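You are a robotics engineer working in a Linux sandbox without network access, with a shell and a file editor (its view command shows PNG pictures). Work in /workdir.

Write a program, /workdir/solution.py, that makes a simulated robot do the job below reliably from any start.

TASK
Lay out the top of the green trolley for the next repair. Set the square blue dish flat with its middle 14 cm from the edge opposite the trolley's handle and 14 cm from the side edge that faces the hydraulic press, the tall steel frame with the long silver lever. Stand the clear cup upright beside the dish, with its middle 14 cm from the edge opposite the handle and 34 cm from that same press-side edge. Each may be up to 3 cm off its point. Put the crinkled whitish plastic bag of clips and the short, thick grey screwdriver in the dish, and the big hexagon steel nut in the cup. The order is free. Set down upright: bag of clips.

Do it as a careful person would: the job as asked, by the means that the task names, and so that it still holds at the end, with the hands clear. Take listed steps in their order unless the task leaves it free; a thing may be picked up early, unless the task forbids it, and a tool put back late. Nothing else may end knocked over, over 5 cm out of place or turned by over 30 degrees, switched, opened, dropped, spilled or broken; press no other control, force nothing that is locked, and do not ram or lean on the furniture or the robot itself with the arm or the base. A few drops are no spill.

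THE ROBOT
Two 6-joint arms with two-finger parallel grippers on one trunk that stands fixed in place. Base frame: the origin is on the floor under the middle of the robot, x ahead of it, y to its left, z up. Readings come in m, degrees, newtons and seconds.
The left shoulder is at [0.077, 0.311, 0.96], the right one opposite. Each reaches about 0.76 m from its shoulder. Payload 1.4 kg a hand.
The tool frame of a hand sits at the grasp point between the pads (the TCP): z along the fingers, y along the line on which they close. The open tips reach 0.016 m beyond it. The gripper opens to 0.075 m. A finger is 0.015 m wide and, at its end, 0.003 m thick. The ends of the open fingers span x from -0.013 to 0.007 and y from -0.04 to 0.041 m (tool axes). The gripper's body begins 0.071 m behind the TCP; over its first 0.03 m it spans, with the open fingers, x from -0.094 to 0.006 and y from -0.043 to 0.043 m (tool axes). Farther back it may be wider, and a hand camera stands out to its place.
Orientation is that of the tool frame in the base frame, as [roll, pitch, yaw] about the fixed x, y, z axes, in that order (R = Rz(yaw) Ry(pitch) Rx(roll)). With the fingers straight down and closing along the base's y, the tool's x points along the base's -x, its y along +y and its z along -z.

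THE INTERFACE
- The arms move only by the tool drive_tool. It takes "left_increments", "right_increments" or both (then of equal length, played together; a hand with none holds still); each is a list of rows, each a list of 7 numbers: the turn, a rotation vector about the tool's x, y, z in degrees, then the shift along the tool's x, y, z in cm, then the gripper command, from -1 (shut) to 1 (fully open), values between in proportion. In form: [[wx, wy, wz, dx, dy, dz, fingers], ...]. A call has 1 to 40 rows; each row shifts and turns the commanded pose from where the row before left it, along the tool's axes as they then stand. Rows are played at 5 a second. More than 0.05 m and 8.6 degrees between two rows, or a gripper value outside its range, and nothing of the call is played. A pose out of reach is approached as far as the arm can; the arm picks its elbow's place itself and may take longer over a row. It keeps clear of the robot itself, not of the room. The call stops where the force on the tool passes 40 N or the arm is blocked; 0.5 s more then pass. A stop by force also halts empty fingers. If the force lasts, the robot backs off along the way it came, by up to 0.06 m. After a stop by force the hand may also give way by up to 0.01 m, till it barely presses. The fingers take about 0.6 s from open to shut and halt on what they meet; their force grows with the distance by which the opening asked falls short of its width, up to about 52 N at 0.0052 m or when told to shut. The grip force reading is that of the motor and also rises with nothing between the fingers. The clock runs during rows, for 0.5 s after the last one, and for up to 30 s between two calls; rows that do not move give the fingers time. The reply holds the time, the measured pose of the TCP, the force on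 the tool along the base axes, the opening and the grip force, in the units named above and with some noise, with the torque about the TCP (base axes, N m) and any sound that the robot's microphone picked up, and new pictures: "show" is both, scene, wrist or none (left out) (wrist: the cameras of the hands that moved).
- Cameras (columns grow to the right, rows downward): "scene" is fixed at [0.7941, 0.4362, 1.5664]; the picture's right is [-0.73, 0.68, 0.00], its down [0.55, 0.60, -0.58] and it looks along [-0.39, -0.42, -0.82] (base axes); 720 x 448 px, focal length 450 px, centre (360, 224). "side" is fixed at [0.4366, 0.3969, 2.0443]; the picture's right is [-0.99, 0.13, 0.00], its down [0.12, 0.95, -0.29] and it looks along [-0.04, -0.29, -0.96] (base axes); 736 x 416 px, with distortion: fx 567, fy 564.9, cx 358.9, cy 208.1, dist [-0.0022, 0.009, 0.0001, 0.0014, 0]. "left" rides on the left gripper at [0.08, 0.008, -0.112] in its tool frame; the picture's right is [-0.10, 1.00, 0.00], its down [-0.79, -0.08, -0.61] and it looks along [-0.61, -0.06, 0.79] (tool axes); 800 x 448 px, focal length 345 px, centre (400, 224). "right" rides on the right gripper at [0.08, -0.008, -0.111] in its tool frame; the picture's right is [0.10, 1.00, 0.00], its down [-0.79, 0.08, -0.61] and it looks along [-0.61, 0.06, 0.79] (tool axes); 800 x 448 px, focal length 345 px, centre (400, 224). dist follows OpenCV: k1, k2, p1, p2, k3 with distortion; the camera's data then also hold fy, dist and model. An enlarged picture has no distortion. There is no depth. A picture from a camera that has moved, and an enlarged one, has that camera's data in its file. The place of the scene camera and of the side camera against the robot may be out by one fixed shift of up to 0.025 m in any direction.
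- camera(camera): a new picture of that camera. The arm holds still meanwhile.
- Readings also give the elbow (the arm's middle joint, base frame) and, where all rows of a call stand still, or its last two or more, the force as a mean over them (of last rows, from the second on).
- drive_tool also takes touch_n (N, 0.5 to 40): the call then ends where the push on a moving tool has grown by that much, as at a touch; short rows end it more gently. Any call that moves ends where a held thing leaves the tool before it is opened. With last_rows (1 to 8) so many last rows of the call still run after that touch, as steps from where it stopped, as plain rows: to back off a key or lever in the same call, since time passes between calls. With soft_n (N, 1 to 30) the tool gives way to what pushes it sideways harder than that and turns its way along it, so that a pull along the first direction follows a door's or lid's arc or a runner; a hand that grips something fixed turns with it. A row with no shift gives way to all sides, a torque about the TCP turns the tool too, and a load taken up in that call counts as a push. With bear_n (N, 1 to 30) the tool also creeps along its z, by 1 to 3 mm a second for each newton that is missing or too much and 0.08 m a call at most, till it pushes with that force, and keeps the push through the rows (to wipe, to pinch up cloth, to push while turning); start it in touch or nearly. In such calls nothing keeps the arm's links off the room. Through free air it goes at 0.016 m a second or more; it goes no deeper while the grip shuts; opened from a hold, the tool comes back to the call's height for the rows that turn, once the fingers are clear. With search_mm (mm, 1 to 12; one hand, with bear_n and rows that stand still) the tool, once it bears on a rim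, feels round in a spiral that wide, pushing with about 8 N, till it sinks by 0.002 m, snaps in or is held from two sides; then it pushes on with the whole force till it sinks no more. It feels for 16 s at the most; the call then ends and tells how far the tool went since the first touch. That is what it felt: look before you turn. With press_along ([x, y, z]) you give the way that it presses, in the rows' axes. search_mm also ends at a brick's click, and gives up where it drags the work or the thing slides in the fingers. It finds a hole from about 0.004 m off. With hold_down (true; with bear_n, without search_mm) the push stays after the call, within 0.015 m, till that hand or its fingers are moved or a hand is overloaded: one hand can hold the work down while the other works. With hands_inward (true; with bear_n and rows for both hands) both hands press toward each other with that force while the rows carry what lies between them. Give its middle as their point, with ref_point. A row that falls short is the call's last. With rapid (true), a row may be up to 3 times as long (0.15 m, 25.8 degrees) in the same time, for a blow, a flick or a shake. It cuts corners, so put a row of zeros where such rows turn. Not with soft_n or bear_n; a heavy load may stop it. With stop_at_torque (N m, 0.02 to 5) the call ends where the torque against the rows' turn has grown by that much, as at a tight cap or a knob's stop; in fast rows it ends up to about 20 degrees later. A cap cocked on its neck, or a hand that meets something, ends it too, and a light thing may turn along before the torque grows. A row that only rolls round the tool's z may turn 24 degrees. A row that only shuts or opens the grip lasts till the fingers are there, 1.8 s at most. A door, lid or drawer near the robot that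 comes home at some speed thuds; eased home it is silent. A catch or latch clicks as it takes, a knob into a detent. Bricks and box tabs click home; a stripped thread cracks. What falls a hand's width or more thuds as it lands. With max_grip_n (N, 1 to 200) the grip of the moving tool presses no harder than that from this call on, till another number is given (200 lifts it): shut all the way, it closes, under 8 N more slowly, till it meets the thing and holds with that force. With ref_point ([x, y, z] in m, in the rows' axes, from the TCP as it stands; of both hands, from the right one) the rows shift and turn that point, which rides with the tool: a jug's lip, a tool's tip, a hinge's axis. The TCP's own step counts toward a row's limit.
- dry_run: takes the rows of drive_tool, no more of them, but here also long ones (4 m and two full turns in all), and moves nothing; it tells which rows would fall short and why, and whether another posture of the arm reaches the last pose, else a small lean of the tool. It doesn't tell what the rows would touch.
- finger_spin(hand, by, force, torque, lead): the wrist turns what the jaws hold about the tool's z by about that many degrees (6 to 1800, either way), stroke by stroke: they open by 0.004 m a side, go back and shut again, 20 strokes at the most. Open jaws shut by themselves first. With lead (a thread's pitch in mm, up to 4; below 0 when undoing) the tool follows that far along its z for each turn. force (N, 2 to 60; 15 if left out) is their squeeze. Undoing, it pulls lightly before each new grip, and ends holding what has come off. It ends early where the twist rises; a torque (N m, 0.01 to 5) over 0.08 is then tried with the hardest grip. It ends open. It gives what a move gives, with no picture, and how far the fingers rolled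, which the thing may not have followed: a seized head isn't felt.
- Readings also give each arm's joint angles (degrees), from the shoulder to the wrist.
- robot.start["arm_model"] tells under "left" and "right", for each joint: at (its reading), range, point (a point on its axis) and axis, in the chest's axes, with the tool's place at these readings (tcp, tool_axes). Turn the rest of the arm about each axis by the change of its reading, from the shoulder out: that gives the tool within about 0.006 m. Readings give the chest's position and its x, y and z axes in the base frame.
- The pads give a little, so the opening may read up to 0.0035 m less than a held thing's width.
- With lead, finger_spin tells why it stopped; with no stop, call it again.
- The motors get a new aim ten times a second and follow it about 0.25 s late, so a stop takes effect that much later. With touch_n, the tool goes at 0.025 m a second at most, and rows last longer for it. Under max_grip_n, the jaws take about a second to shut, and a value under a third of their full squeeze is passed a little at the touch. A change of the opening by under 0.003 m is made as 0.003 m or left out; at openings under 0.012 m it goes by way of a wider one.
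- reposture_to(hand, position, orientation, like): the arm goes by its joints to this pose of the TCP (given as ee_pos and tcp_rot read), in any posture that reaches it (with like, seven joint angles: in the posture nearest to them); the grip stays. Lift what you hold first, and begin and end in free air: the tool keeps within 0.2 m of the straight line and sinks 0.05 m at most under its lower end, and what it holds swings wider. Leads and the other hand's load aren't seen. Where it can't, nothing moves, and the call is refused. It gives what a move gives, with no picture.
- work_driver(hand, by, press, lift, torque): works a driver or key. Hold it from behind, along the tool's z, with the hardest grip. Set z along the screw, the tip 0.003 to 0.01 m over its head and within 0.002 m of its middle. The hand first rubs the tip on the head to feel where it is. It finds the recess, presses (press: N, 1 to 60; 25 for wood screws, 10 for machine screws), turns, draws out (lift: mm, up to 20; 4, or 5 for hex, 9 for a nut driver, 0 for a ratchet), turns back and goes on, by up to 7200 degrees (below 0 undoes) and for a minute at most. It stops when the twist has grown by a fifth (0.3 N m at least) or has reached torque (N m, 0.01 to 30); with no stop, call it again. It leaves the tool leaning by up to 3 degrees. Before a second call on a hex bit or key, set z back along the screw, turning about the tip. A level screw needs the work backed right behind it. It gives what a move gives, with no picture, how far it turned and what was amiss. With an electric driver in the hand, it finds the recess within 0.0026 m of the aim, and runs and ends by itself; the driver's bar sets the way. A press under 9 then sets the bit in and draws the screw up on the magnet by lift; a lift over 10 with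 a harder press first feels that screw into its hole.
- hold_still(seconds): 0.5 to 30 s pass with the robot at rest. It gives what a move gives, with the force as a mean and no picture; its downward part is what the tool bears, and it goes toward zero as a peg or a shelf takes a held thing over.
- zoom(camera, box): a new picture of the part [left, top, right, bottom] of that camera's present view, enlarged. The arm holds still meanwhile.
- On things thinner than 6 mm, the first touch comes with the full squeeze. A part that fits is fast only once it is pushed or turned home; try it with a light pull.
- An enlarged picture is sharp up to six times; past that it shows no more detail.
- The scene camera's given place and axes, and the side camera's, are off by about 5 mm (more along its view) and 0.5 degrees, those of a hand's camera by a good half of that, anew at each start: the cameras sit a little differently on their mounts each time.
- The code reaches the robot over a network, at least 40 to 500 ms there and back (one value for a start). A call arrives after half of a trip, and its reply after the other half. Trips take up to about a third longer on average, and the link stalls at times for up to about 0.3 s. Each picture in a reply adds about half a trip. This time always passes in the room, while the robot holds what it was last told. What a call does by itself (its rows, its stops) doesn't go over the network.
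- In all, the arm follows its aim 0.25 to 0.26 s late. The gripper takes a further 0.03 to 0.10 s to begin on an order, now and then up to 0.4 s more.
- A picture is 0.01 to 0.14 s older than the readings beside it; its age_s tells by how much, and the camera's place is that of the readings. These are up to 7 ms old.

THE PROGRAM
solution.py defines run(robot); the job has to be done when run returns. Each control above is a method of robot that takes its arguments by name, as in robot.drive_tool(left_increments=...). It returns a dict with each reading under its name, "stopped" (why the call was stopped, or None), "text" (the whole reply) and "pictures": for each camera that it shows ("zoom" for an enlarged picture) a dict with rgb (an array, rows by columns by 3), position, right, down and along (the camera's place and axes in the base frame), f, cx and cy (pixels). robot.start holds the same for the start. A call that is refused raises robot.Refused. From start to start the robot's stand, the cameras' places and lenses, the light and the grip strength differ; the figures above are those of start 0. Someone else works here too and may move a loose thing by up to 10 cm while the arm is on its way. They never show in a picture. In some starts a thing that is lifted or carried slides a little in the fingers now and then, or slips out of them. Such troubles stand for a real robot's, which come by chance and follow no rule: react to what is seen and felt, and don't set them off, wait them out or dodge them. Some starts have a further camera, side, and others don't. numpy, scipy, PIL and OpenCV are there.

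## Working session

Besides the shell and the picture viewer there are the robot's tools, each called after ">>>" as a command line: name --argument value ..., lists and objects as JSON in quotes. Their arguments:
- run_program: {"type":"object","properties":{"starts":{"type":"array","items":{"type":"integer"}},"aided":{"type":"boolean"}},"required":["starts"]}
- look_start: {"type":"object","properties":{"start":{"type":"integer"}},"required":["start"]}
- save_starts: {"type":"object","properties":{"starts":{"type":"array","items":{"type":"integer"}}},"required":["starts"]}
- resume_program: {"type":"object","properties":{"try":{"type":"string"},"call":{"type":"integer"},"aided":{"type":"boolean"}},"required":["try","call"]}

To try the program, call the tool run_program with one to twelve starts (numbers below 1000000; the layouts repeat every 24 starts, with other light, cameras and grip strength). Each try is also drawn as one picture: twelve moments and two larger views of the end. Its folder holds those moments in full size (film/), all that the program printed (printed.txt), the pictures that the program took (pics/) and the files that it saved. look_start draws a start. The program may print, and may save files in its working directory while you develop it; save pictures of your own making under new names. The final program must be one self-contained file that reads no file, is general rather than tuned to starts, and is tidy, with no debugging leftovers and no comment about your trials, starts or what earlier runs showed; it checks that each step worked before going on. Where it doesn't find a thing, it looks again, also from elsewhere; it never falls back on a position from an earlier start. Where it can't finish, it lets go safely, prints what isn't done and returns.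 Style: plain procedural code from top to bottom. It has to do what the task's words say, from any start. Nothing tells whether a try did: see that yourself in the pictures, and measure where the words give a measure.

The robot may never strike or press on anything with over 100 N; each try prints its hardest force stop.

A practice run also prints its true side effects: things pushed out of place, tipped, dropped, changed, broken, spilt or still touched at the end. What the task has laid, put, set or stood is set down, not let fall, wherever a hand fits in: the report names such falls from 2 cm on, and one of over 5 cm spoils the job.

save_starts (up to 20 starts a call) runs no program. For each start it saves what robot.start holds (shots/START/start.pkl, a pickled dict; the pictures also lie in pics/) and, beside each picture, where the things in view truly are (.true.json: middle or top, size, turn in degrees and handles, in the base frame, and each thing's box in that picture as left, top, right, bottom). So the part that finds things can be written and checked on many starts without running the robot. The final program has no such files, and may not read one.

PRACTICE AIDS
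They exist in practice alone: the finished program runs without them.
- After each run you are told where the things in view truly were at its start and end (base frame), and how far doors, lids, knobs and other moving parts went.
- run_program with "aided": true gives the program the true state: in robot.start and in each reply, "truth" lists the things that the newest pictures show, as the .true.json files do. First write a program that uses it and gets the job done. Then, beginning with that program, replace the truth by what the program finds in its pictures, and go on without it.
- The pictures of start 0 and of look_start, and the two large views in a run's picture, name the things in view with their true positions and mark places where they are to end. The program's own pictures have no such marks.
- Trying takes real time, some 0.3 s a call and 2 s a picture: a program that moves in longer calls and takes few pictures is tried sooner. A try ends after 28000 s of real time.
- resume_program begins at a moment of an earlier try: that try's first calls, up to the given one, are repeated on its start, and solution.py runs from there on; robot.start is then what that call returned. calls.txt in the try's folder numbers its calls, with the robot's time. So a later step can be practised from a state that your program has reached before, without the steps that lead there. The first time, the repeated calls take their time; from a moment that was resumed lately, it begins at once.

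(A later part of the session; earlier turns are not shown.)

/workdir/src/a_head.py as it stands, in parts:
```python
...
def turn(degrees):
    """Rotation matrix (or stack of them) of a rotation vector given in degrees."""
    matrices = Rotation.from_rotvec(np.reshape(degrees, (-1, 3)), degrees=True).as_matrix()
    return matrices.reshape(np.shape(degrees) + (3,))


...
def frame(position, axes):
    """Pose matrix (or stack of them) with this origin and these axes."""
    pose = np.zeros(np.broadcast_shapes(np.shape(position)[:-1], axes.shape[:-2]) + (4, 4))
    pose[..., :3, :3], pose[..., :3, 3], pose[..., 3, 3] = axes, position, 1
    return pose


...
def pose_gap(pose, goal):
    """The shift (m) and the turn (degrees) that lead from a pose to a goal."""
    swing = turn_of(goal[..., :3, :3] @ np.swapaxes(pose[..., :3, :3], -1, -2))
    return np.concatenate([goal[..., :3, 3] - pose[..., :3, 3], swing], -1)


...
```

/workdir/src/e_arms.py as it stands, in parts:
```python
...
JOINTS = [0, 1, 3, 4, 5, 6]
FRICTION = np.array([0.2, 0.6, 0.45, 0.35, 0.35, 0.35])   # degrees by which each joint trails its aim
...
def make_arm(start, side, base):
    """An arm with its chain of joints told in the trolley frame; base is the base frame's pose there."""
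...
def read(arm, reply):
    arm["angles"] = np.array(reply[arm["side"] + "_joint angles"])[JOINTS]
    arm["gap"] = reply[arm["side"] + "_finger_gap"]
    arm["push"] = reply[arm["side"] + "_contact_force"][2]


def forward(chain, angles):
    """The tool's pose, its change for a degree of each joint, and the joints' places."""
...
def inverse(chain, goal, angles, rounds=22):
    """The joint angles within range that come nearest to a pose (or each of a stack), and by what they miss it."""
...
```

```bash
cd /workdir && cat dev/load.py | head -50; cat > dev/t_cmd.py <<'E'
import sys, pickle, numpy as np
sys.path.insert(0,'/workdir')
exec(''.join(open('/workdir/src/'+f).read() for f in ['a_head.py','b_views.py','c_shapes.py','d_find.py','e_arms.py']))
np.set_printoptions(precision=2, suppress=True, linewidth=200)
log=pickle.load(open('runs/%s/log.pkl'%sys.argv[1],'rb')); side=sys.argv[2]; a,b=int(sys.argv[3]),int(sys.argv[4])
start=log[0][2]
arm=make_arm(start,side,np.eye(4))
cmd=forward(arm['told'],arm['angles'])[0]; prev=arm['angles']; pq=prev
print('range',arm['told']['range'])
for i,(n,k,r) in enumerate(log):
    if n=='drive_tool' and side+'_increments' in k:
        for row in k[side+'_increments']:
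            cmd=cmd@frame(np.array(row[3:6])/100,turn(np.array(row[:3])))
        q=np.array(r[side+'_joint angles'])[JOINTS]
        qc=inverse(arm['told'],cmd,q)[0]
        if r['stopped']: cmd=forward(arm['told'],q)[0]
        if a<=i<=b: print(i,'q',q,'dcmd',qc-pq,'dq',q-prev,'lead',qc-q)
        prev=q; pq=qc
E
python3 dev/t_cmd.py 009_start7 right 84 93; python3 dev/t_cmd.py 009_start7 right 107 118
```

```text
import pickle,time,sys,glob,os,json
PARTS=sorted(glob.glob('/workdir/src/*.py'))
exec(compile(''.join(open(p).read() for p in PARTS),'/workdir/dev/_all.py','exec'))
open('/workdir/dev/_all.py','w').write(''.join(open(p).read() for p in PARTS))
np.set_printoptions(precision=3,suppress=True,linewidth=220)
NM={'dish':'weight tray','cup':'mixing cup','bag':'bag of clips','screwdriver':'stubby screwdriver','nut':'nut','carton':'open carton'}
def overlay(v,things):
    im=np.zeros((448,800,3),np.uint8); r=v['rgb'].astype(np.uint8).copy(); r[v['hidden']]//=2; im[:r.shape[0],:r.shape[1]]=r
    for n,t in things.items():
        for P in thing_parts(t):
            u=project(v,P)
            if u.min()>-5000: cv2.polylines(im,[cv2.convexHull(np.int32(u*16))],True,(255,0,255) if t.get('seen',1) else (255,0,0),1,cv2.LINE_AA,4)
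    return im
def unpack(r):
    r=dict(r); r['pictures']={c:{**p,'rgb':cv2.imdecode(p['rgb'],1)} for c,p in r['pictures'].items()}
    return r
class Replay:
    """gives back logged replies in order"""
    Refused=RuntimeError
    def __init__(s,run):
        s.L=pickle.load(open(f'/workdir/runs/{run}/log.pkl','rb')); s.start=unpack(s.L[0][2]); s.i=0
    def __getattr__(s,name):
        def call(**k):
            s.i+=1; n,kk,r=s.L[s.i]
            assert n==name,(s.i,n,name)
            return unpack(r)
        return call
def views_of(run,upto=10**9):
    """all looks of a run: (call index, views, truth), re-placed with the present code"""
    rb=Replay(run); b=set_up(rb,rb.start); L=rb.L; out=[]
    while rb.i+1<len(L) and rb.i<upto:
        n,k,r=L[rb.i+1]
        if n=='drive_tool' and not k.get('show'):
            rb.i+=1
            for a in b['arms']:
                read(a,r); a['aim']=a['angles']
                if a['side']+'_increments' in k: a['fingers']=k[a['side']+'_increments'][-1][-1]
            continue
        j=rb.i+1; arms=[]
        while j<len(L) and L[j][0]=='drive_tool' and L[j][1].get('show'):
            arms+=[a for a in b['arms'] if a['side']+'_increments' in L[j][1]]; j+=1
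        V=look(b,arms,j<len(L) and L[j][0]=='zoom')
        yield rb.i,b,V,L[rb.i][2].get('truth',[])
range [[-146.5  -86.5    3.5  -86.5    3.5 -116.5]
 [ 171.5  116.5  173.5   86.5  176.5  116.5]]
85 q [ 10.8  32.9 104.7  21.3  92.5   4. ] dcmd [ -0.36  10.76  13.5  -23.58   0.56  -2.25] dq [ -0.2  10.6  12.7 -23.6   0.5  -1.5] lead [-0.19  0.75  0.3  -0.41  0.15 -0.48]
86 q [ 10.8  32.9 104.7  21.3  92.5   4. ] dcmd [0. 0. 0. 0. 0. 0.] dq [0. 0. 0. 0. 0. 0.] lead [-0.19  0.75  0.3  -0.41  0.15 -0.48]
89 q [ 10.6  33.6 106.8  18.3  92.1   3.4] dcmd [-0.43  0.69  2.02 -2.95 -1.18 -0.4 ] dq [-0.2  0.7  2.1 -3.  -0.4 -0.6] lead [-0.42  0.74  0.22 -0.36 -0.63 -0.28]
90 q [ 10.1  33.5 107.3  18.1  91.5   3.1] dcmd [-0.4  -1.31  0.29  0.1  -0.54 -0.34] dq [-0.5 -0.1  0.5 -0.2 -0.6 -0.3] lead [-0.32 -0.47  0.01 -0.06 -0.57 -0.32]
91 q [  9.9  33.5 106.   18.8  91.4   2.8] dcmd [-0.09 -0.16 -1.64  0.57 -0.1  -0.05] dq [-0.2  0.  -1.3  0.7 -0.1 -0.3] lead [-0.2  -0.63 -0.33 -0.2  -0.57 -0.07]
92 q [ 10.9  33.8 104.7  20.1  92.4   4.1] dcmd [ 1.26  1.87 -1.61  1.69  1.83  1.79] dq [ 1.   0.3 -1.3  1.3  1.   1.3] lead [ 0.06  0.94 -0.65  0.2   0.26  0.43]
93 q [ 10.8  30.1 101.4  26.3  92.1   4.2] dcmd [-0.17 -5.22 -3.47  6.59 -0.68 -0.1 ] dq [-0.1 -3.7 -3.3  6.2 -0.3  0.1] lead [-0.01 -0.59 -0.81  0.58 -0.12  0.23]
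range [[-146.5  -86.5    3.5  -86.5    3.5 -116.5]
 [ 171.5  116.5  173.5   86.5  176.5  116.5]]
108 q [ 12.4  25.3 129.7 -15.1  96.8   6.4] dcmd [ 0.83  1.94 -0.26 -1.36  1.67  2.47] dq [ 0.5  2.1  0.  -1.6  1.8  2.1] lead [ 0.1   0.76 -0.11 -0.33  0.13  0.25]
109 q [ 12.   25.2 130.1 -15.3  95.6   6.2] dcmd [-0.72 -1.24  0.21  0.26 -1.68 -0.4 ] dq [-0.4 -0.1  0.4 -0.2 -1.2 -0.2] lead [-0.22 -0.38 -0.31  0.14 -0.36  0.05]
110 q [ 11.6  25.2 128.9 -14.6  94.4   6.1] dcmd [-0.62 -0.32 -1.3   0.61 -1.55 -0.45] dq [-0.4  0.  -1.2  0.7 -1.2 -0.1] lead [-0.44 -0.7  -0.41  0.04 -0.71 -0.3 ]
111 q [ 12.4  24.6 129.3 -14.6  96.    5.6] dcmd [ 1.29 -0.29  0.75  0.11  2.72 -0.5 ] dq [ 0.8 -0.6  0.4  0.   1.6 -0.5] lead [ 0.06 -0.39 -0.05  0.15  0.41 -0.29]
112 q [ 12.3  33.2 130.6 -24.2  96.6   5.5] dcmd [-0.18  9.88  0.95 -9.64  0.62  0.32] dq [-0.1  8.6  1.3 -9.6  0.6 -0.1] lead [-0.02  0.89 -0.41  0.11  0.44  0.13]
113 q [ 12.3  33.2 130.6 -24.2  96.6   5.5] dcmd [-0.  0.  0. -0.  0. -0.] dq [0. 0. 0. 0. 0. 0.] lead [-0.02  0.89 -0.41  0.11  0.44  0.13]
114 q [ 12.3  34.6 130.6 -25.8  96.2   5.5] dcmd [-0.24  1.21  0.15 -1.95 -1.18 -0.17] dq [ 0.   1.4  0.  -1.6 -0.4  0. ] lead [-0.26  0.7  -0.26 -0.24 -0.34 -0.04]
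115 q [ 11.9  34.5 130.7 -26.1  95.2   5.3] dcmd [-0.48 -1.18  0.41 -0.08 -1.19 -0.34] dq [-0.4 -0.1  0.1 -0.3 -1.  -0.2] lead [-0.34 -0.38  0.05 -0.02 -0.53 -0.18]
116 q [ 11.6  34.5 131.3 -26.9  94.3   5.1] dcmd [-0.44 -0.3   0.53 -0.97 -1.13 -0.31] dq [-0.3  0.   0.6 -0.8 -0.9 -0.2] lead [-0.47 -0.68 -0.02 -0.18 -0.76 -0.29]
117 q [ 12.6  34.1 129.5 -25.4  95.9   6.3] dcmd [ 1.61 -0.34 -2.63  2.64  2.8   2.02] dq [ 1.  -0.4 -1.8  1.5  1.6  1.2] lead [ 0.14 -0.62 -0.85  0.95  0.44  0.52]
118 q [ 12.7  27.2 128.  -17.8  95.9   6.5] dcmd [-0.16 -6.99 -1.17  7.21 -0.6  -0.09] dq [ 0.1 -6.9 -1.5  7.6  0.   0.2] lead [-0.12 -0.71 -0.52  0.56 -0.16  0.23]
```

```bash
cd /workdir && cat > dev/t_fric.py <<'E'
import sys, pickle, glob, numpy as np
exec(''.join(open('/workdir/src/'+f).read() for f in ['a_head.py','b_views.py','c_shapes.py','d_find.py','e_arms.py']))
np.set_printoptions(precision=2, suppress=True, linewidth=200)
D={}
for run in sorted(glob.glob('runs/00[6-9]_*')):
    log=pickle.load(open(run+'/log.pkl','rb')); start=log[0][2]
    for side in ('left','right'):
        arm=make_arm(start,side,np.eye(4))
        cmd=forward(arm['told'],arm['angles'])[0]; prev=arm['angles']; qc=prev; rec=[]
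        for i,(n,k,r) in enumerate(log):
            if n=='drive_tool' and side+'_increments' in k:
                q=np.array(r[side+'_joint angles'])[JOINTS]; path=[qc]
                for row in k[side+'_increments']:
                    cmd=cmd@frame(np.array(row[3:6])/100,turn(np.array(row[:3])))
                    path.append(inverse(arm['told'],cmd,path[-1])[0])
                qc=path[-1]
                tcp=frame(r[side+'_ee_pos'],Rotation.from_euler('xyz',r[side+'_tcp_rot'],degrees=True).as_matrix())
                rec.append(dict(i=i,q0=prev,q=q,path=np.array(path),stopped=bool(r['stopped']),gap=r[side+'_finger_gap'],fing=k[side+'_increments'][-1][-1],tcp=tcp,fk=pose_gap(forward(arm['told'],q)[0],tcp),F=r[side+'_contact_force']))
                if r['stopped']: cmd=forward(arm['told'],q)[0]; qc=q
                prev=q
        D[run[5:],side]=rec
pickle.dump(D,open('dev/fric.pkl','wb'))
for key,rec in D.items():
    out=[]
    for j in range(6):
        p=[];m=[]
        for r in rec:
            if r['stopped']: break
            if r['fing']<=-1: continue
            d=r['q'][j]-r['q0'][j]; mono=np.diff(r['path'][:,j])
            if d>0.3 and mono.min()>-0.02: p.append(r['path'][-1,j]-r['q'][j])
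            if d<-0.3 and mono.max()<0.02: m.append(r['path'][-1,j]-r['q'][j])
        out.append('%5.2f %4.2f (%.2f)'%((np.median(p)+np.median(m))/2,(np.median(p)-np.median(m))/2,np.std(np.r_[p-np.median(p),m-np.median(m)])) if len(p)>2 and len(m)>2 else ' '*17)
    if key[1]=='right': print(key[0].ljust(12),' | '.join(out),np.abs([r['fk'] for r in rec]).max(0)*[1e3,1e3,1e3,1,1,1])
E
python3 dev/t_fric.py
```

```text
006_start0                     |                   |                   |                   |                   |                   [0.26 0.22 0.27 0.08 0.06 0.09]
006_start2                     |                   |                   |                   |                   |                   [0.15 0.13 0.36 0.04 0.08 0.  ]
007_start0   -0.06 0.14 (0.16) | -0.48 0.85 (0.77) | -0.24 0.19 (1.28) |  0.05 0.13 (0.61) | -0.36 0.14 (0.18) | -0.21 0.28 (0.20) [0.8  0.58 0.8  0.16 0.14 0.12]
007_start2    0.11 0.24 (0.18) | -0.79 0.95 (0.67) |  0.57 0.73 (1.70) | -0.25 0.36 (0.94) | -0.22 0.24 (0.17) | -0.02 0.26 (0.17) [0.77 0.59 0.87 0.15 0.13 0.1 ]
008_start1    0.01 0.09 (0.14) |  0.07 0.70 (0.31) | -0.31 0.43 (0.98) | -0.03 0.27 (0.46) | -0.08 0.22 (0.13) | -0.02 0.27 (0.16) [0.62 0.95 0.71 0.11 0.14 0.14]
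008_start2   -0.05 0.17 (0.20) | -0.29 0.69 (0.18) |  0.20 0.25 (0.48) | -0.05 0.36 (0.38) | -0.09 0.14 (0.21) | -0.04 0.27 (0.16) [0.71 0.76 0.99 0.14 0.12 0.12]
008_start3                     |                   |                   |                   |                   |                   [0.57 0.47 0.69 0.11 0.1  0.14]
009_start10  -0.12 0.14 (0.19) | -0.18 0.81 (0.42) | -0.07 0.34 (1.04) |  0.20 0.42 (0.55) |                   | -0.08 0.08 (0.21) [0.7  0.56 0.72 0.11 0.13 0.13]
009_start12                    |                   |                   |                   |                   |                   [0.68 0.86 0.76 0.11 0.16 0.11]
009_start13                    |  0.61 0.55 (0.47) | -1.38 0.56 (0.85) |  0.90 0.33 (0.59) |                   | -0.09 0.23 (0.19) [0.68 0.83 0.67 0.11 0.17 0.13]
009_start15  -0.01 0.22 (0.11) | -0.11 0.65 (0.28) |  0.04 0.37 (0.97) | -0.16 0.43 (0.43) |  0.10 0.11 (0.14) |  0.02 0.22 (0.14) [0.8  0.72 0.91 0.18 0.14 0.14]
009_start16   0.10 0.23 (0.10) | -0.03 0.63 (0.18) | -0.09 0.36 (1.75) | -0.10 0.35 (0.88) |                   |  0.16 0.29 (0.13) [0.8  0.73 0.65 0.12 0.13 0.14]
009_start17   0.02 0.21 (0.15) | -0.10 0.67 (0.17) |  0.18 0.29 (0.25) | -0.22 0.21 (0.21) |  0.02 0.28 (0.16) | -0.05 0.18 (0.23) [0.86 0.53 0.7  0.12 0.14 0.13]
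009_start5    0.03 0.19 (0.10) | -0.30 0.73 (0.31) |  0.07 0.42 (0.56) | -0.10 0.38 (0.32) |                   | -0.02 0.18 (0.16) [0.71 0.67 0.85 0.14 0.13 0.12]
009_start7   -0.10 0.21 (0.10) |  0.11 0.68 (0.23) | -0.33 0.32 (0.31) | -0.10 0.31 (0.29) | -0.14 0.40 (0.19) |  0.04 0.30 (0.15) [0.77 0.89 0.88 0.09 0.15 0.16]
```

```bash
cd /workdir && cat > dev/t_fric2.py <<'E'
import sys, pickle, glob, numpy as np
exec(''.join(open('/workdir/src/'+f).read() for f in ['a_head.py','b_views.py','c_shapes.py','d_find.py','e_arms.py']))
np.set_printoptions(precision=2, suppress=True, linewidth=200)
D=pickle.load(open('dev/fric.pkl','rb'))
start=pickle.load(open('shots/0/start.pkl','rb'))
CH={s:make_arm(start,s,np.eye(4))['told'] for s in ('left','right')}
for (run,side),rec in D.items():
    for r in rec: r['J']=forward(CH[side],r['q'])[1][:3]
def sim(q,path,lo,hi):
    for a in path[1:]: q=np.clip(q,a-hi,a-lo)
    return q
def ev(model,F,decay=1e9,cart=False):
    E={'small':[],'mid':[],'big':[]}
    for (run,side),rec in D.items():
        s=np.zeros(6)
        for r in rec:
            lead=r['path'][0]-r['q0']
            travel=np.abs(r['path'][-1]-r['path'][0]).max()
            if r['stopped']: s=np.zeros(6); continue
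            if travel<0.01: continue
            if model=='A':
                q=r['q0']; lo=np.minimum(lead,-F); hi=np.maximum(lead,F)
                for a in r['path'][1:]:
                    q=np.clip(q,a-hi,a-lo); l=a-q; lo=np.minimum(l,-F); hi=np.maximum(l,F)
            else:
                c=lead-s; c0=c; q=r['q0']
                for a in r['path'][1:]:
                    if cart:
                        off=forward(CH[side],r['path'][0])[0]@np.linalg.inv(forward(CH[side],r['path'][0]-c0)[0]) if a is not None else 0
                        c=a-inverse(CH[side],np.linalg.inv(off)@forward(CH[side],a)[0],a,6)[0]
                    c=c if cart else c0*np.exp(-np.abs(a-r['path'][0]).max()/decay)
                    q=np.clip(q,a-c-F,a-c+F)
                s=r['path'][-1]-c-q
                if model=='C':
                    dq=r['q']-r['q0']; stuck=np.abs(dq)<0.15
                    s=np.where(stuck,np.clip(r['path'][-1]-c-r['q'],-F,F),np.where((np.abs(q-r['q0'])<0.1),F*np.sign(dq),s))
            e=np.linalg.norm(r['J']@(q-r['q']))*1000
            if r['fing']>-1: E['small' if travel<3 else 'mid' if travel<15 else 'big'].append(e)
    return ' '.join('%s n%d med %.1f p90 %.1f p98 %.1f |'%(k,len(v),*np.percentile(v,[50,90,98])) for k,v in E.items())
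F0=FRICTION
print('A',ev('A',F0))
for F in (F0,np.array([.18,.68,.33,.3,.22,.25]),np.array([.15,.6,.25,.2,.15,.2]),np.array([.2,.8,.4,.3,.25,.25])):
    print(F); print(' A',ev('A',F)); print(' B',ev('B',F)); print(' B decay',ev('B',F,40)); print(' C',ev('C',F))
F=np.array([.18,.68,.33,.3,.22,.25]); print('cart',ev('C',F,cart=True))
E
time python3 dev/t_fric2.py
```

```text
A small n259 med 2.3 p90 5.7 p98 14.2 | mid n220 med 2.4 p90 6.4 p98 10.8 | big n358 med 1.9 p90 4.9 p98 8.5 |
[0.2  0.6  0.45 0.35 0.35 0.35]
 A small n259 med 2.3 p90 5.7 p98 14.2 | mid n220 med 2.4 p90 6.4 p98 10.8 | big n358 med 1.9 p90 4.9 p98 8.5 |
 B small n259 med 2.0 p90 6.1 p98 13.3 | mid n220 med 3.1 p90 9.9 p98 14.8 | big n358 med 2.3 p90 5.9 p98 9.4 |
 B decay small n259 med 1.9 p90 5.9 p98 13.1 | mid n220 med 2.7 p90 9.1 p98 12.2 | big n358 med 1.9 p90 4.2 p98 8.2 |
 C small n259 med 2.0 p90 6.1 p98 16.3 | mid n220 med 3.1 p90 10.0 p98 14.7 | big n358 med 2.3 p90 5.8 p98 9.4 |
[0.18 0.68 0.33 0.3  0.22 0.25]
 A small n259 med 2.3 p90 5.4 p98 14.1 | mid n220 med 2.4 p90 5.7 p98 10.8 | big n358 med 2.1 p90 5.3 p98 7.6 |
 B small n259 med 1.8 p90 4.8 p98 14.7 | mid n220 med 3.0 p90 9.0 p98 15.1 | big n358 med 2.3 p90 5.5 p98 8.9 |
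 B decay small n259 med 1.7 p90 4.6 p98 13.8 | mid n220 med 2.6 p90 8.3 p98 12.6 | big n358 med 1.9 p90 3.9 p98 7.7 |
 C small n259 med 1.7 p90 4.8 p98 14.9 | mid n220 med 3.0 p90 9.0 p98 15.5 | big n358 med 2.3 p90 5.5 p98 8.9 |
[0.15 0.6  0.25 0.2  0.15 0.2 ]
 A small n259 med 2.2 p90 5.3 p98 14.1 | mid n220 med 2.6 p90 6.3 p98 10.8 | big n358 med 2.2 p90 5.5 p98 7.6 |
 B small n259 med 1.8 p90 4.8 p98 13.4 | mid n220 med 3.1 p90 10.2 p98 14.9 | big n358 med 2.5 p90 5.4 p98 9.1 |
 B decay small n259 med 1.7 p90 4.7 p98 12.8 | mid n220 med 3.0 p90 9.5 p98 12.9 | big n358 med 2.1 p90 4.2 p98 7.6 |
 C small n259 med 1.8 p90 4.8 p98 15.8 | mid n220 med 3.1 p90 10.0 p98 15.1 | big n358 med 2.5 p90 5.5 p98 9.1 |
[0.2  0.8  0.4  0.3  0.25 0.25]
 A small n259 med 2.4 p90 5.7 p98 14.2 | mid n220 med 2.4 p90 5.9 p98 10.7 | big n358 med 2.2 p90 5.3 p98 8.2 |
 B small n259 med 1.8 p90 4.8 p98 13.6 | mid n220 med 2.6 p90 8.4 p98 14.0 | big n358 med 2.4 p90 5.9 p98 9.3 |
 B decay small n259 med 1.8 p90 4.8 p98 14.1 | mid n220 med 2.4 p90 7.3 p98 11.7 | big n358 med 2.0 p90 4.3 p98 7.4 |
 C small n259 med 1.8 p90 4.8 p98 15.7 | mid n220 med 2.5 p90 7.6 p98 15.0 | big n358 med 2.4 p90 5.9 p98 9.3 |
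cart small n259 med 1.7 p90 4.8 p98 15.4 | mid n220 med 2.9 p90 9.0 p98 15.1 | big n358 med 2.4 p90 5.1 p98 8.4 |
real	0m10.685s
user	0m10.827s
sys	0m0.032s
```

```bash
cd /workdir && cat >> dev/t_fric2.py <<'E'
print()
rows=[]
for (run,side),rec in D.items():
    for r in rec:
        travel=np.abs(r['path'][-1]-r['path'][0]).max()
        if r['stopped'] or travel<0.01 or travel>15 or r['fing']<=-1: continue
        lead=r['path'][0]-r['q0']; q=r['q0']; lo=np.minimum(lead,-F0); hi=np.maximum(lead,F0)
        for a in r['path'][1:]:
            q=np.clip(q,a-hi,a-lo); l=a-q; lo=np.minimum(l,-F0); hi=np.maximum(l,F0)
        rows.append((np.linalg.norm(r['J']@(q-r['q']))*1000,run,side,r['i'],r['q'][2],lead,r['path'][-1]-r['path'][0],r['q']-r['q0']))
rows.sort(key=lambda x:-x[0])
for e,run,side,i,el,lead,dc,dq in rows[:22]: print('%.0f'%e,run,side[0],i,'elb',el,'lead',lead,'dc',dc,'dq',dq)
E
python3 dev/t_fric2.py | tail -22
```

```text
20 007_start0 r 119 elb 22.6 lead [ 0.29  0.2  -0.11 -0.07 -0.05  0.02] dc [ 0.09 -0.6   1.61 -1.45  0.07 -0.7 ] dq [ 0.1 -0.9  6.1 -3.7  0.1 -0.3]
18 007_start2 r 50 elb 24.5 lead [ 0.38 -2.68  6.22 -2.89 -0.11  0.07] dc [-0.01 -0.87  2.94 -2.32  0.14 -0.79] dq [ 0.  -1.6  7.7 -4.4  0.  -0.3]
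17 007_start0 r 120 elb 17.8 lead [ 0.28  0.5  -4.6   2.18 -0.08 -0.38] dc [-0.04 -0.35 -1.83  1.35 -0.33 -0.03] dq [ 0.   0.2 -4.8  2.9 -0.2 -0.2]
16 007_start2 r 51 elb 22.0 lead [ 0.37 -1.95  1.46 -0.8   0.03 -0.42] dc [-0.01  0.16 -1.11  0.87  0.14 -0.14] dq [ 0.1 -0.3 -2.5  1.4  0.2 -0.4]
16 007_start2 l 194 elb 26.3 lead [ 0.17 -1.43  0.5  -0.45  0.23 -0.32] dc [-0.11 -0.8   0.05 -0.1  -0.26  0.11] dq [-0.2 -1.2 -2.3  1.1 -0.1  0. ]
15 007_start2 r 113 elb 23.7 lead [ 0.3   0.13  1.62 -1.37  0.02 -0.08] dc [ -0.05   1.09 -10.65  10.    -0.01  -0.05] dq [ 0.   0.3 -4.8  6.   0.2 -0.1]
14 007_start2 r 134 elb 19.5 lead [ 0.36 -1.27  3.49 -1.7   0.03  0.45] dc [-0.4  -0.25  0.05  0.54 -0.16 -0.67] dq [-0.2  0.1  1.5 -0.5 -0.1 -0.1]
14 007_start2 r 127 elb 25.9 lead [ 0.05 -1.77  4.29 -2.02 -0.27 -0.09] dc [-0.11 -3.    4.99 -3.07  0.64  1.4 ] dq [-0.1 -3.6  8.8 -5.   0.4  0.8]
13 007_start2 r 135 elb 16.5 lead [ 0.16 -1.62  2.03 -0.67 -0.03 -0.12] dc [-0.06  1.25 -2.61  1.15  0.25 -0.27] dq [-0.1  0.3 -3.   1.3  0.1 -0.4]
13 007_start2 r 107 elb 23.6 lead [ 0.2   1.   -1.43  0.95 -0.52 -0.23] dc [-0.87 -3.6   7.97 -5.19  0.68  0.86] dq [-0.6 -0.5  5.5 -3.3  0.2  0.3]
12 007_start0 r 118 elb 16.5 lead [ 0.13  1.15 -3.07  1.46 -0.42 -0.09] dc [ 0.16 -0.45  0.26  1.17  0.47  0.6 ] dq [ 0.   0.5 -2.7  2.7  0.1  0.5]
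12 007_start2 r 136 elb 17.1 lead [ 0.2  -0.67  2.42 -0.82  0.12  0.01] dc [ 0.25  0.44  0.28  0.41 -0.15  0.55] dq [0.1 0.7 0.6 0.5 0.  0.4]
12 007_start2 r 129 elb 24.2 lead [ 0.04 -0.14  1.54 -0.44 -0.34  0.04] dc [-0.01  0.15  0.04 -0.33 -0.3  -0.33] dq [-0.1  0.6  0.6 -0.4 -0.2 -0.2]
12 009_start7 l 19 elb 38.6 lead [ 0.26 -0.35  1.12 -0.8  -0.1   0.45] dc [-0.02 -1.27  3.56 -2.54 -0.   -0.02] dq [ 0.   0.   3.9 -2.5  0.   0. ]
11 007_start2 r 52 elb 28.7 lead [ 0.26 -1.49  2.85 -1.34 -0.03 -0.16] dc [-0.18  1.55  6.46 -6.72 -0.59  0.85] dq [-0.1  0.4  6.7 -6.6 -0.1  0.5]
11 007_start2 l 195 elb 27.9 lead [ 0.27 -1.03  2.86 -1.66  0.07 -0.21] dc [ 0.17  1.48  0.75 -0.69  0.14  0.11] dq [ 0.3  1.1  1.6 -1.   0.1  0. ]
10 009_start7 r 75 elb 22.8 lead [-0.2   0.28 -1.59  0.9  -0.2   0.1 ] dc [ -0.01 -10.24  -2.19   5.15  -0.49  -2.65] dq [-0.1 -7.9 -5.4  7.7 -0.2 -2.1]
10 009_start10 r 141 elb 61.6 lead [-0.05  0.15  0.82 -0.52 -0.19  0.21] dc [ 0.28 -2.19  1.77 -1.25  0.02  0.22] dq [ 0.2 -0.7  2.3 -1.5  0.   0.4]
10 007_start2 r 48 elb 21.7 lead [ 0.28 -0.63  2.11 -0.99 -0.69 -0.28] dc [ 0.2  -0.76  2.69 -2.71 -0.06  1.59] dq [ 0.1 -0.2  3.5 -3.1 -0.2  0.8]
9 009_start7 r 74 elb 28.2 lead [-0.2  0.1 -0.4  0.4 -0.2  0.1] dc [-0.    0.18 -7.69  7.8  -0.   -0.  ] dq [ 0.   0.  -6.5  7.3  0.   0. ]
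9 009_start13 r 220 elb 59.9 lead [-0.05  0.02  1.4  -0.91 -0.22 -0.32] dc [ 0.3  -2.84  4.93 -2.87  0.1   0.29] dq [ 0.1 -1.1  4.7 -2.4  0.1 -0.1]
9 008_start3 l 55 elb 42.0 lead [ 0.27 -0.14 -1.7   1.02 -0.14  0.14] dc [-0.07  1.55 -1.82  1.45 -0.02 -0.07] dq [ 0.   0.2 -2.5  1.8 -0.1  0. ]
```

```bash
cd /workdir && python3 - <<'E'
s=open('dev/t_fric2.py').read()
s=s[:s.index('F0=FRICTION')]
s=s.replace("for (run,side),rec in D.items():\n        s=","for (run,side),rec in D.items():\n        if run.startswith('007'): continue\n        s=")
s=s.replace("c0*np.exp(-np.abs(a-r['path'][0]).max()/decay)","c0*np.exp(-(np.abs(a-r['path'][0]).max() if decay>0 else -np.abs(a-r['path'][0]))/decay)")
exec(s)
F=np.array([.18,.68,.33,.3,.22,.25])
print('A0',ev('A',FRICTION)); print('A ',ev('A',F))
for F in (F,np.array([.2,.72,.38,.3,.25,.25])):
  for d in (3,6,12,25,50,-3,-6,-12): print(d,ev('B',F,d))
E
```

```text
A0 small n200 med 2.1 p90 4.3 p98 6.4 | mid n183 med 2.3 p90 5.1 p98 9.3 | big n301 med 1.9 p90 4.6 p98 6.9 |
A  small n200 med 2.1 p90 4.3 p98 6.3 | mid n183 med 2.3 p90 4.8 p98 8.7 | big n301 med 2.0 p90 4.8 p98 7.0 |
3 small n200 med 1.6 p90 3.2 p98 4.8 | mid n183 med 2.1 p90 4.7 p98 8.2 | big n301 med 2.0 p90 4.3 p98 6.8 |
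6 small n200 med 1.5 p90 3.2 p98 5.0 | mid n183 med 2.0 p90 4.9 p98 8.1 | big n301 med 2.0 p90 4.2 p98 6.7 |
12 small n200 med 1.6 p90 3.4 p98 5.1 | mid n183 med 2.3 p90 6.0 p98 9.7 | big n301 med 1.9 p90 4.3 p98 6.3 |
25 small n200 med 1.6 p90 3.5 p98 5.5 | mid n183 med 2.3 p90 7.0 p98 10.8 | big n301 med 1.8 p90 3.9 p98 6.3 |
50 small n200 med 1.6 p90 3.5 p98 5.6 | mid n183 med 2.3 p90 7.6 p98 11.8 | big n301 med 1.9 p90 3.6 p98 6.4 |
-3 small n200 med 1.7 p90 3.5 p98 5.0 | mid n183 med 2.2 p90 5.2 p98 8.6 | big n301 med 2.0 p90 4.7 p98 6.9 |
-6 small n200 med 1.6 p90 3.5 p98 4.9 | mid n183 med 2.4 p90 5.8 p98 9.7 | big n301 med 2.1 p90 4.5 p98 7.3 |
-12 small n200 med 1.6 p90 3.5 p98 5.3 | mid n183 med 2.5 p90 6.8 p98 10.5 | big n301 med 2.0 p90 4.6 p98 7.5 |
3 small n200 med 1.6 p90 3.3 p98 5.1 | mid n183 med 2.1 p90 4.5 p98 8.2 | big n301 med 1.9 p90 4.6 p98 6.8 |
6 small n200 med 1.6 p90 3.4 p98 5.4 | mid n183 med 2.0 p90 4.7 p98 8.1 | big n301 med 1.9 p90 4.6 p98 6.6 |
12 small n200 med 1.6 p90 3.6 p98 5.7 | mid n183 med 2.2 p90 5.4 p98 9.3 | big n301 med 1.9 p90 4.4 p98 6.5 |
25 small n200 med 1.6 p90 3.7 p98 5.9 | mid n183 med 2.3 p90 6.2 p98 10.4 | big n301 med 1.8 p90 4.2 p98 6.2 |
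50 small n200 med 1.6 p90 3.8 p98 6.0 | mid n183 med 2.4 p90 7.1 p98 11.0 | big n301 med 1.8 p90 3.7 p98 6.6 |
-3 small n200 med 1.7 p90 3.6 p98 5.1 | mid n183 med 2.3 p90 4.9 p98 8.0 | big n301 med 2.0 p90 4.6 p98 7.5 |
-6 small n200 med 1.6 p90 3.6 p98 5.5 | mid n183 med 2.3 p90 5.5 p98 9.2 | big n301 med 2.0 p90 4.5 p98 7.2 |
-12 small n200 med 1.6 p90 3.7 p98 5.7 | mid n183 med 2.4 p90 5.9 p98 10.1 | big n301 med 1.9 p90 4.5 p98 7.3 |
```

```bash
cd /workdir && python3 - <<'E'
s=open('dev/t_fric2.py').read()
s=s[:s.index('F0=FRICTION')]
s=s.replace("for (run,side),rec in D.items():\n        s=","for (run,side),rec in D.items():\n        if run.startswith('007'): continue\n        s=")
s=s.replace("if r['fing']>-1:","if r['fing']<=-1:")
exec(s)
F=np.array([.18,.68,.33,.3,.22,.25])
print('A0',ev('A',FRICTION))
for d in (3,6,12,25,1000): print(d,ev('B',F,d))
E
for s in 5 7 12 15; do grep -A4 'fingers 0 ' runs/009_start$s/trace.txt | grep drive | sed 's/.*\] drive . t[0-9]* //; s/  */ /g' | cut -c1-110 | awk '{printf "%s\n",$0}' | sed -n '1,2p;4,5p'; done
```

```text
A0 small n269 med 2.9 p90 8.5 p98 14.1 | mid n168 med 4.8 p90 11.7 p98 16.0 | big n70 med 3.7 p90 9.2 p98 14.3 |
3 small n269 med 3.0 p90 6.7 p98 12.8 | mid n168 med 4.3 p90 11.4 p98 19.8 | big n70 med 5.2 p90 13.4 p98 19.0 |
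6 small n269 med 2.7 p90 5.8 p98 10.4 | mid n168 med 3.6 p90 9.6 p98 18.6 | big n70 med 5.2 p90 13.4 p98 19.0 |
12 small n269 med 2.4 p90 5.8 p98 10.9 | mid n168 med 3.0 p90 9.7 p98 16.1 | big n70 med 4.9 p90 13.3 p98 18.4 |
25 small n269 med 2.4 p90 5.9 p98 10.5 | mid n168 med 2.8 p90 9.8 p98 18.9 | big n70 med 4.2 p90 12.6 p98 16.0 |
1000 small n269 med 2.5 p90 6.4 p98 11.1 | mid n168 med 2.7 p90 9.6 p98 20.6 | big n70 med 3.0 p90 6.7 p98 9.6 |
[-0.012 0.14 0.044] [-90. -10. -0.] err [ -5.3 1.1 -12.5] [ 0.2 1.5 -0. ] F [1.5, -1.1, -4.4] gap 0.0027 
[-0.202 0.129 0.041] [-90. -10. -0.] err [-9.7 3.8 -2.5] [0.2 2. 0. ] F [5.8, -2.9, -5.4] gap 0.0027 
[-0.109 0.18 0.109] [ -1. -40. 0.] err [-1.4 -1.9 -1.5] [-0.4 0.3 0.1] F [-3.8, -8.1, -1.5] gap 0.0457 
[-0.102 -0.214 0.07 ] [ 4. -20. 0.] err [-2.2 -1. -2.6] [-0.1 0.7 -0.1] F [0.4, -0.1, -3.3] gap 0.0413 
[-0.009 0.136 0.047] [-90. -10. -0.] err [-7.8 2.3 -9.5] [0.5 1.9 0.2] F [1.6, -0.6, -2.6] gap 0.0027 
[-0.201 0.126 0.044] [-90. -10. -0.] err [-7.8 6.2 -7.9] [1. 1.9 0.2] F [3.7, -2.0, -4.5] gap 0.0027 
[-0.126 0.179 0.109] [ 1. -40. 0.] err [-2.1 -0.9 -0.8] [-0.1 0.3 0.5] F [-3.0, -7.1, -0.3] gap 0.0475 
[-0.098 -0.211 0.072] [ 5. -22. 2.] err [ 4.9 0.8 -0. ] [ 0.3 -0.3 -0.3] F [0.4, -0.2, -3.3] gap 0.0412 
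[0.108 0.187 0.072] [ -1. -41. 0.] err [-16.9 5.3 -28.7] [1.6 4.8 0.3] F [2.5, -1.2, -5.0] gap 0.0027 
[-0.137 0.223 0.069] [ -1. -41. 0.] err [-12.8 7.3 -8.2] [ 2.2 2.8 -0.3] F [3.8, -2.0, -5.7] gap 0.0027 
[-0.121 0.175 0.11 ] [ -1. -40. 0.] err [-1.8 -1.4 -0.5] [-0.1 0.3 0. ] F [-5.3, -9.5, -1.9] gap 0.0472 
[-0.102 -0.215 0.072] [ 4. -20. -0.] err [-3.1 -0.3 -6. ] [-0.1 0.6 -0.1] F [0.3, -0.2, -2.5] gap 0.0413 
[-0.01 0.136 0.046] [-90. -10. 0.] err [ -6.5 3.1 -12.4] [0.5 1.8 0.2] F [0.9, -0.2, -5.7] gap 0.0029 
[-0.201 0.126 0.043] [-90. -10. 0.] err [-9.8 3.6 -3.6] [0.2 2.3 0.1] F [3.8, -0.8, -4.6] gap 0.0029 
[-0.109 0.177 0.106] [ 1. -39. -0.] err [-0.3 -0.4 0.7] [-0.2 0. 0.2] F [-6.5, -13.0, 0.2] gap 0.0482 
[-0.09 -0.213 0.07 ] [ 4. -20. -0.] err [-1.4 -0.7 -2.3] [-0.2 0.5 0.1] F [0.2, 0.8, -2.6] gap 0.0413 
```

```bash
cd /workdir && sh_() { awk -F'[][]' -v a=$2 -v b=$3 '$2>=a && $2<=b' runs/009_start$1/trace.txt | sed 's/  */ /g' | cut -c1-165; }; sh_ 16 103 116; echo; sh_ 12 82 90; echo;  sh_ 13 109 116
```

```text
[103] fingers 0 {'max_grip_n': 25} -> 0.0413 26.1 [-0.055 -0.137 0.021]
[104] !! drive_tool stopped in row 12 (right hand): the held thing left the tool; the commanded pose is now the measured one []
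[104] drive r t201 [-0.056 -0.137 0.144] [ 0. -39. -0.] err [ -1.7 0.4 -34.7] [-0.3 0.6 0. ] F [1.0, -0.1, 0.4] gap 0.0178 STOPPED
[105] drive r t205 [-0.058 -0.137 0.04 ] [ 0. -39. -0.] err [ 9.1 3.8 11.3] [ 0.9 -2.2 -0.1] F [-3.0, -0.7, 6.7] gap 0.0 
[106] drive r t207 [-0.058 -0.137 0.037] [ 0. -39. -0.] err [ 9.9 4.3 13.5] [ 1. -2.8 -0. ] F [-5.9, -3.5, 10.1] gap 0.0 
[107] drive r t208 [-0.058 -0.137 0.037] [ 0. -39. -0.] err [ 9.7 4. 12.8] [ 1. -2.9 -0.2] F [-2.4, -1.8, 10.5] gap 0.0 
[108] drive r t210 [-0.058 -0.137 0.037] [ 0. -39. -0.] err [10.1 4. 13. ] [ 1.1 -2.9 -0.1] F [-5.7, -1.6, 9.7] gap 0.0 
[109] drive r t212 [-0.058 -0.137 0.037] [ 0. -39. -0.] err [11.2 4. 13.2] [ 1.3 -2.7 0.1] F [-5.6, -1.3, 10.4] gap 0.0 
[110] drive r t214 [-0.058 -0.137 0.028] [ 0. -39. -0.] err [21. 9.2 21.1] [ 2.3 -5.6 -0.2] F [-3.4, -2.3, 10.3] gap 0.0 
[112] fingers 0.054 {} -> 0.0535 0.1 [-0.035 -0.127 0.052]
[113] drive r t219 [-0.035 -0.127 0.087] [ -2. -45. 3.] err [-0.6 -0.3 -0.9] [-0. 0.1 -0. ] F [1.0, 0.0, -2.6] gap 0.0535 
[114] drive r t221 [-0.035 -0.127 0.2 ] [ -2. -45. 3.] err [-0.3 -0.6 -0.1] [-0. 0.2 -0. ] F [0.7, 0.4, -4.3] gap 0.0535 
[115] drive r t225 [-0.214 -0.392 0.29 ] [0. 0. 0.] err [-0.1 -0.3 -0.8] [0.1 0.1 0. ] F [-2.7, 2.7, -3.4] gap 0.0746 
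[116] truth screwdriver [-0.013 -0.128 0.018] yaw 9.0 tilt 0 foot 0.000
[116] hand view l (141, 0.93) [-0.1 -0. 0.2] [ 0. -0. 0.1] 3

[82] drive r t137 [-0.12 0.175 0.107] [ -0. -40. -0.] err [-1.2 -3.1 -4.4] [-0.6 0.3 0. ] F [-6.4, -10.4, 0.3] gap 0.0472 
[83] drive r t138 [-0.12 0.175 0.107] [ 0. -40. -1.] err [-3.6 -2.8 -4.5] [-0.6 0.4 0.1] F [2.0, 2.9, 0.0] gap 0.0472 
[84] drive r t139 [-0.12 0.175 0.107] [ 1. -40. -2.] err [ 0.1 -3.1 -4.7] [-0.3 0.1 -0.1] F [-0.4, 0.3, 0.0] gap 0.0472 
[85] drive r t140 [-0.12 0.175 0.107] [ -1. -40. 0.] err [ -3.1 -0.7 -12.1] [-1.2 1. -0.1] F [6.4, 9.8, -1.9] gap 0.0472 
[86] !! drive_tool stopped in row 3 (right hand): the force on the tool changed by as much as was asked; the commanded pose now lies on the row's line, as far along 
[86] drive r t142 [-0.12 0.175 0.087] [ -1. -40. 0.] err [-1.1 -1.8 -6.1] [-1.1 0.7 -0. ] F [-2.7, -2.6, -0.4] gap 0.0472 STOPPED
[87] drive r t144 [-0.12 0.175 0.075] [ -1. -40. 0.] err [-0.6 -0.1 -3.9] [-0.1 0.3 0.1] F [4.9, 9.0, -0.7] gap 0.0472 
[88] drive r t145 [-0.12 0.175 0.069] [ -1. -40. 0.] err [0.3 0.8 0.1] [ 0.4 -0.2 0. ] F [4.8, 7.5, -0.5] gap 0.0472 
[89] drive r t146 [-0.12 0.175 0.065] [ -1. -40. 0.] err [0.9 0.1 3.8] [-0.1 -0.2 -0. ] F [2.9, 6.0, -0.2] gap 0.0472 

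[109] truth bag [-0.113 0.158 0.095] yaw 88.0 tilt 2 foot 0.040
[109] hand view r (96, 0.97) [-4.1 -2.4 -1.6] [-0.8 -0.2 -0.2] 5
[111] locate 3 dis[0,1]28/35/54 car[4,5]9/45/40 cup[1,-1]63/105/110 nut[0,1]0/129/125 scr[1,0]0/76/77 
[112] drive r t178 [-0.11 0.163 0.107] [ 0. -29. -1.] err [ 0.4 -0.4 -0.7] [ 0. -0.1 -0.1] F [-3.8, -8.6, -0.6] gap 0.048 
[113] !! drive_tool stopped in row 3 (right hand): the force on the tool changed by as much as was asked; the commanded pose now lies on the row's line, as far along
[113] drive r t179 [-0.11 0.163 0.087] [ 0. -29. -0.] err [0.4 1.3 8.5] [-0.4 0.1 -0.2] F [2.8, 5.3, 1.2] gap 0.048 STOPPED
[114] drive r t181 [-0.11 0.163 0.075] [ 0. -29. -0.] err [ 0.2 -2.8 -1.2] [-0.2 0.6 0.1] F [3.5, 8.0, -0.8] gap 0.048 
[115] drive r t182 [-0.11 0.163 0.069] [ 0. -29. -0.] err [-1.2 -2.3 0.9] [-0.4 0.5 0.1] F [4.8, 7.8, 1.6] gap 0.048 
[116] drive r t183 [-0.11 0.163 0.065] [ 0. -29. -0.] err [-0.5 -0.2 4.6] [ 0.1 -0.4 0.1] F [-4.4, -8.5, 2.1] gap 0.048 
```

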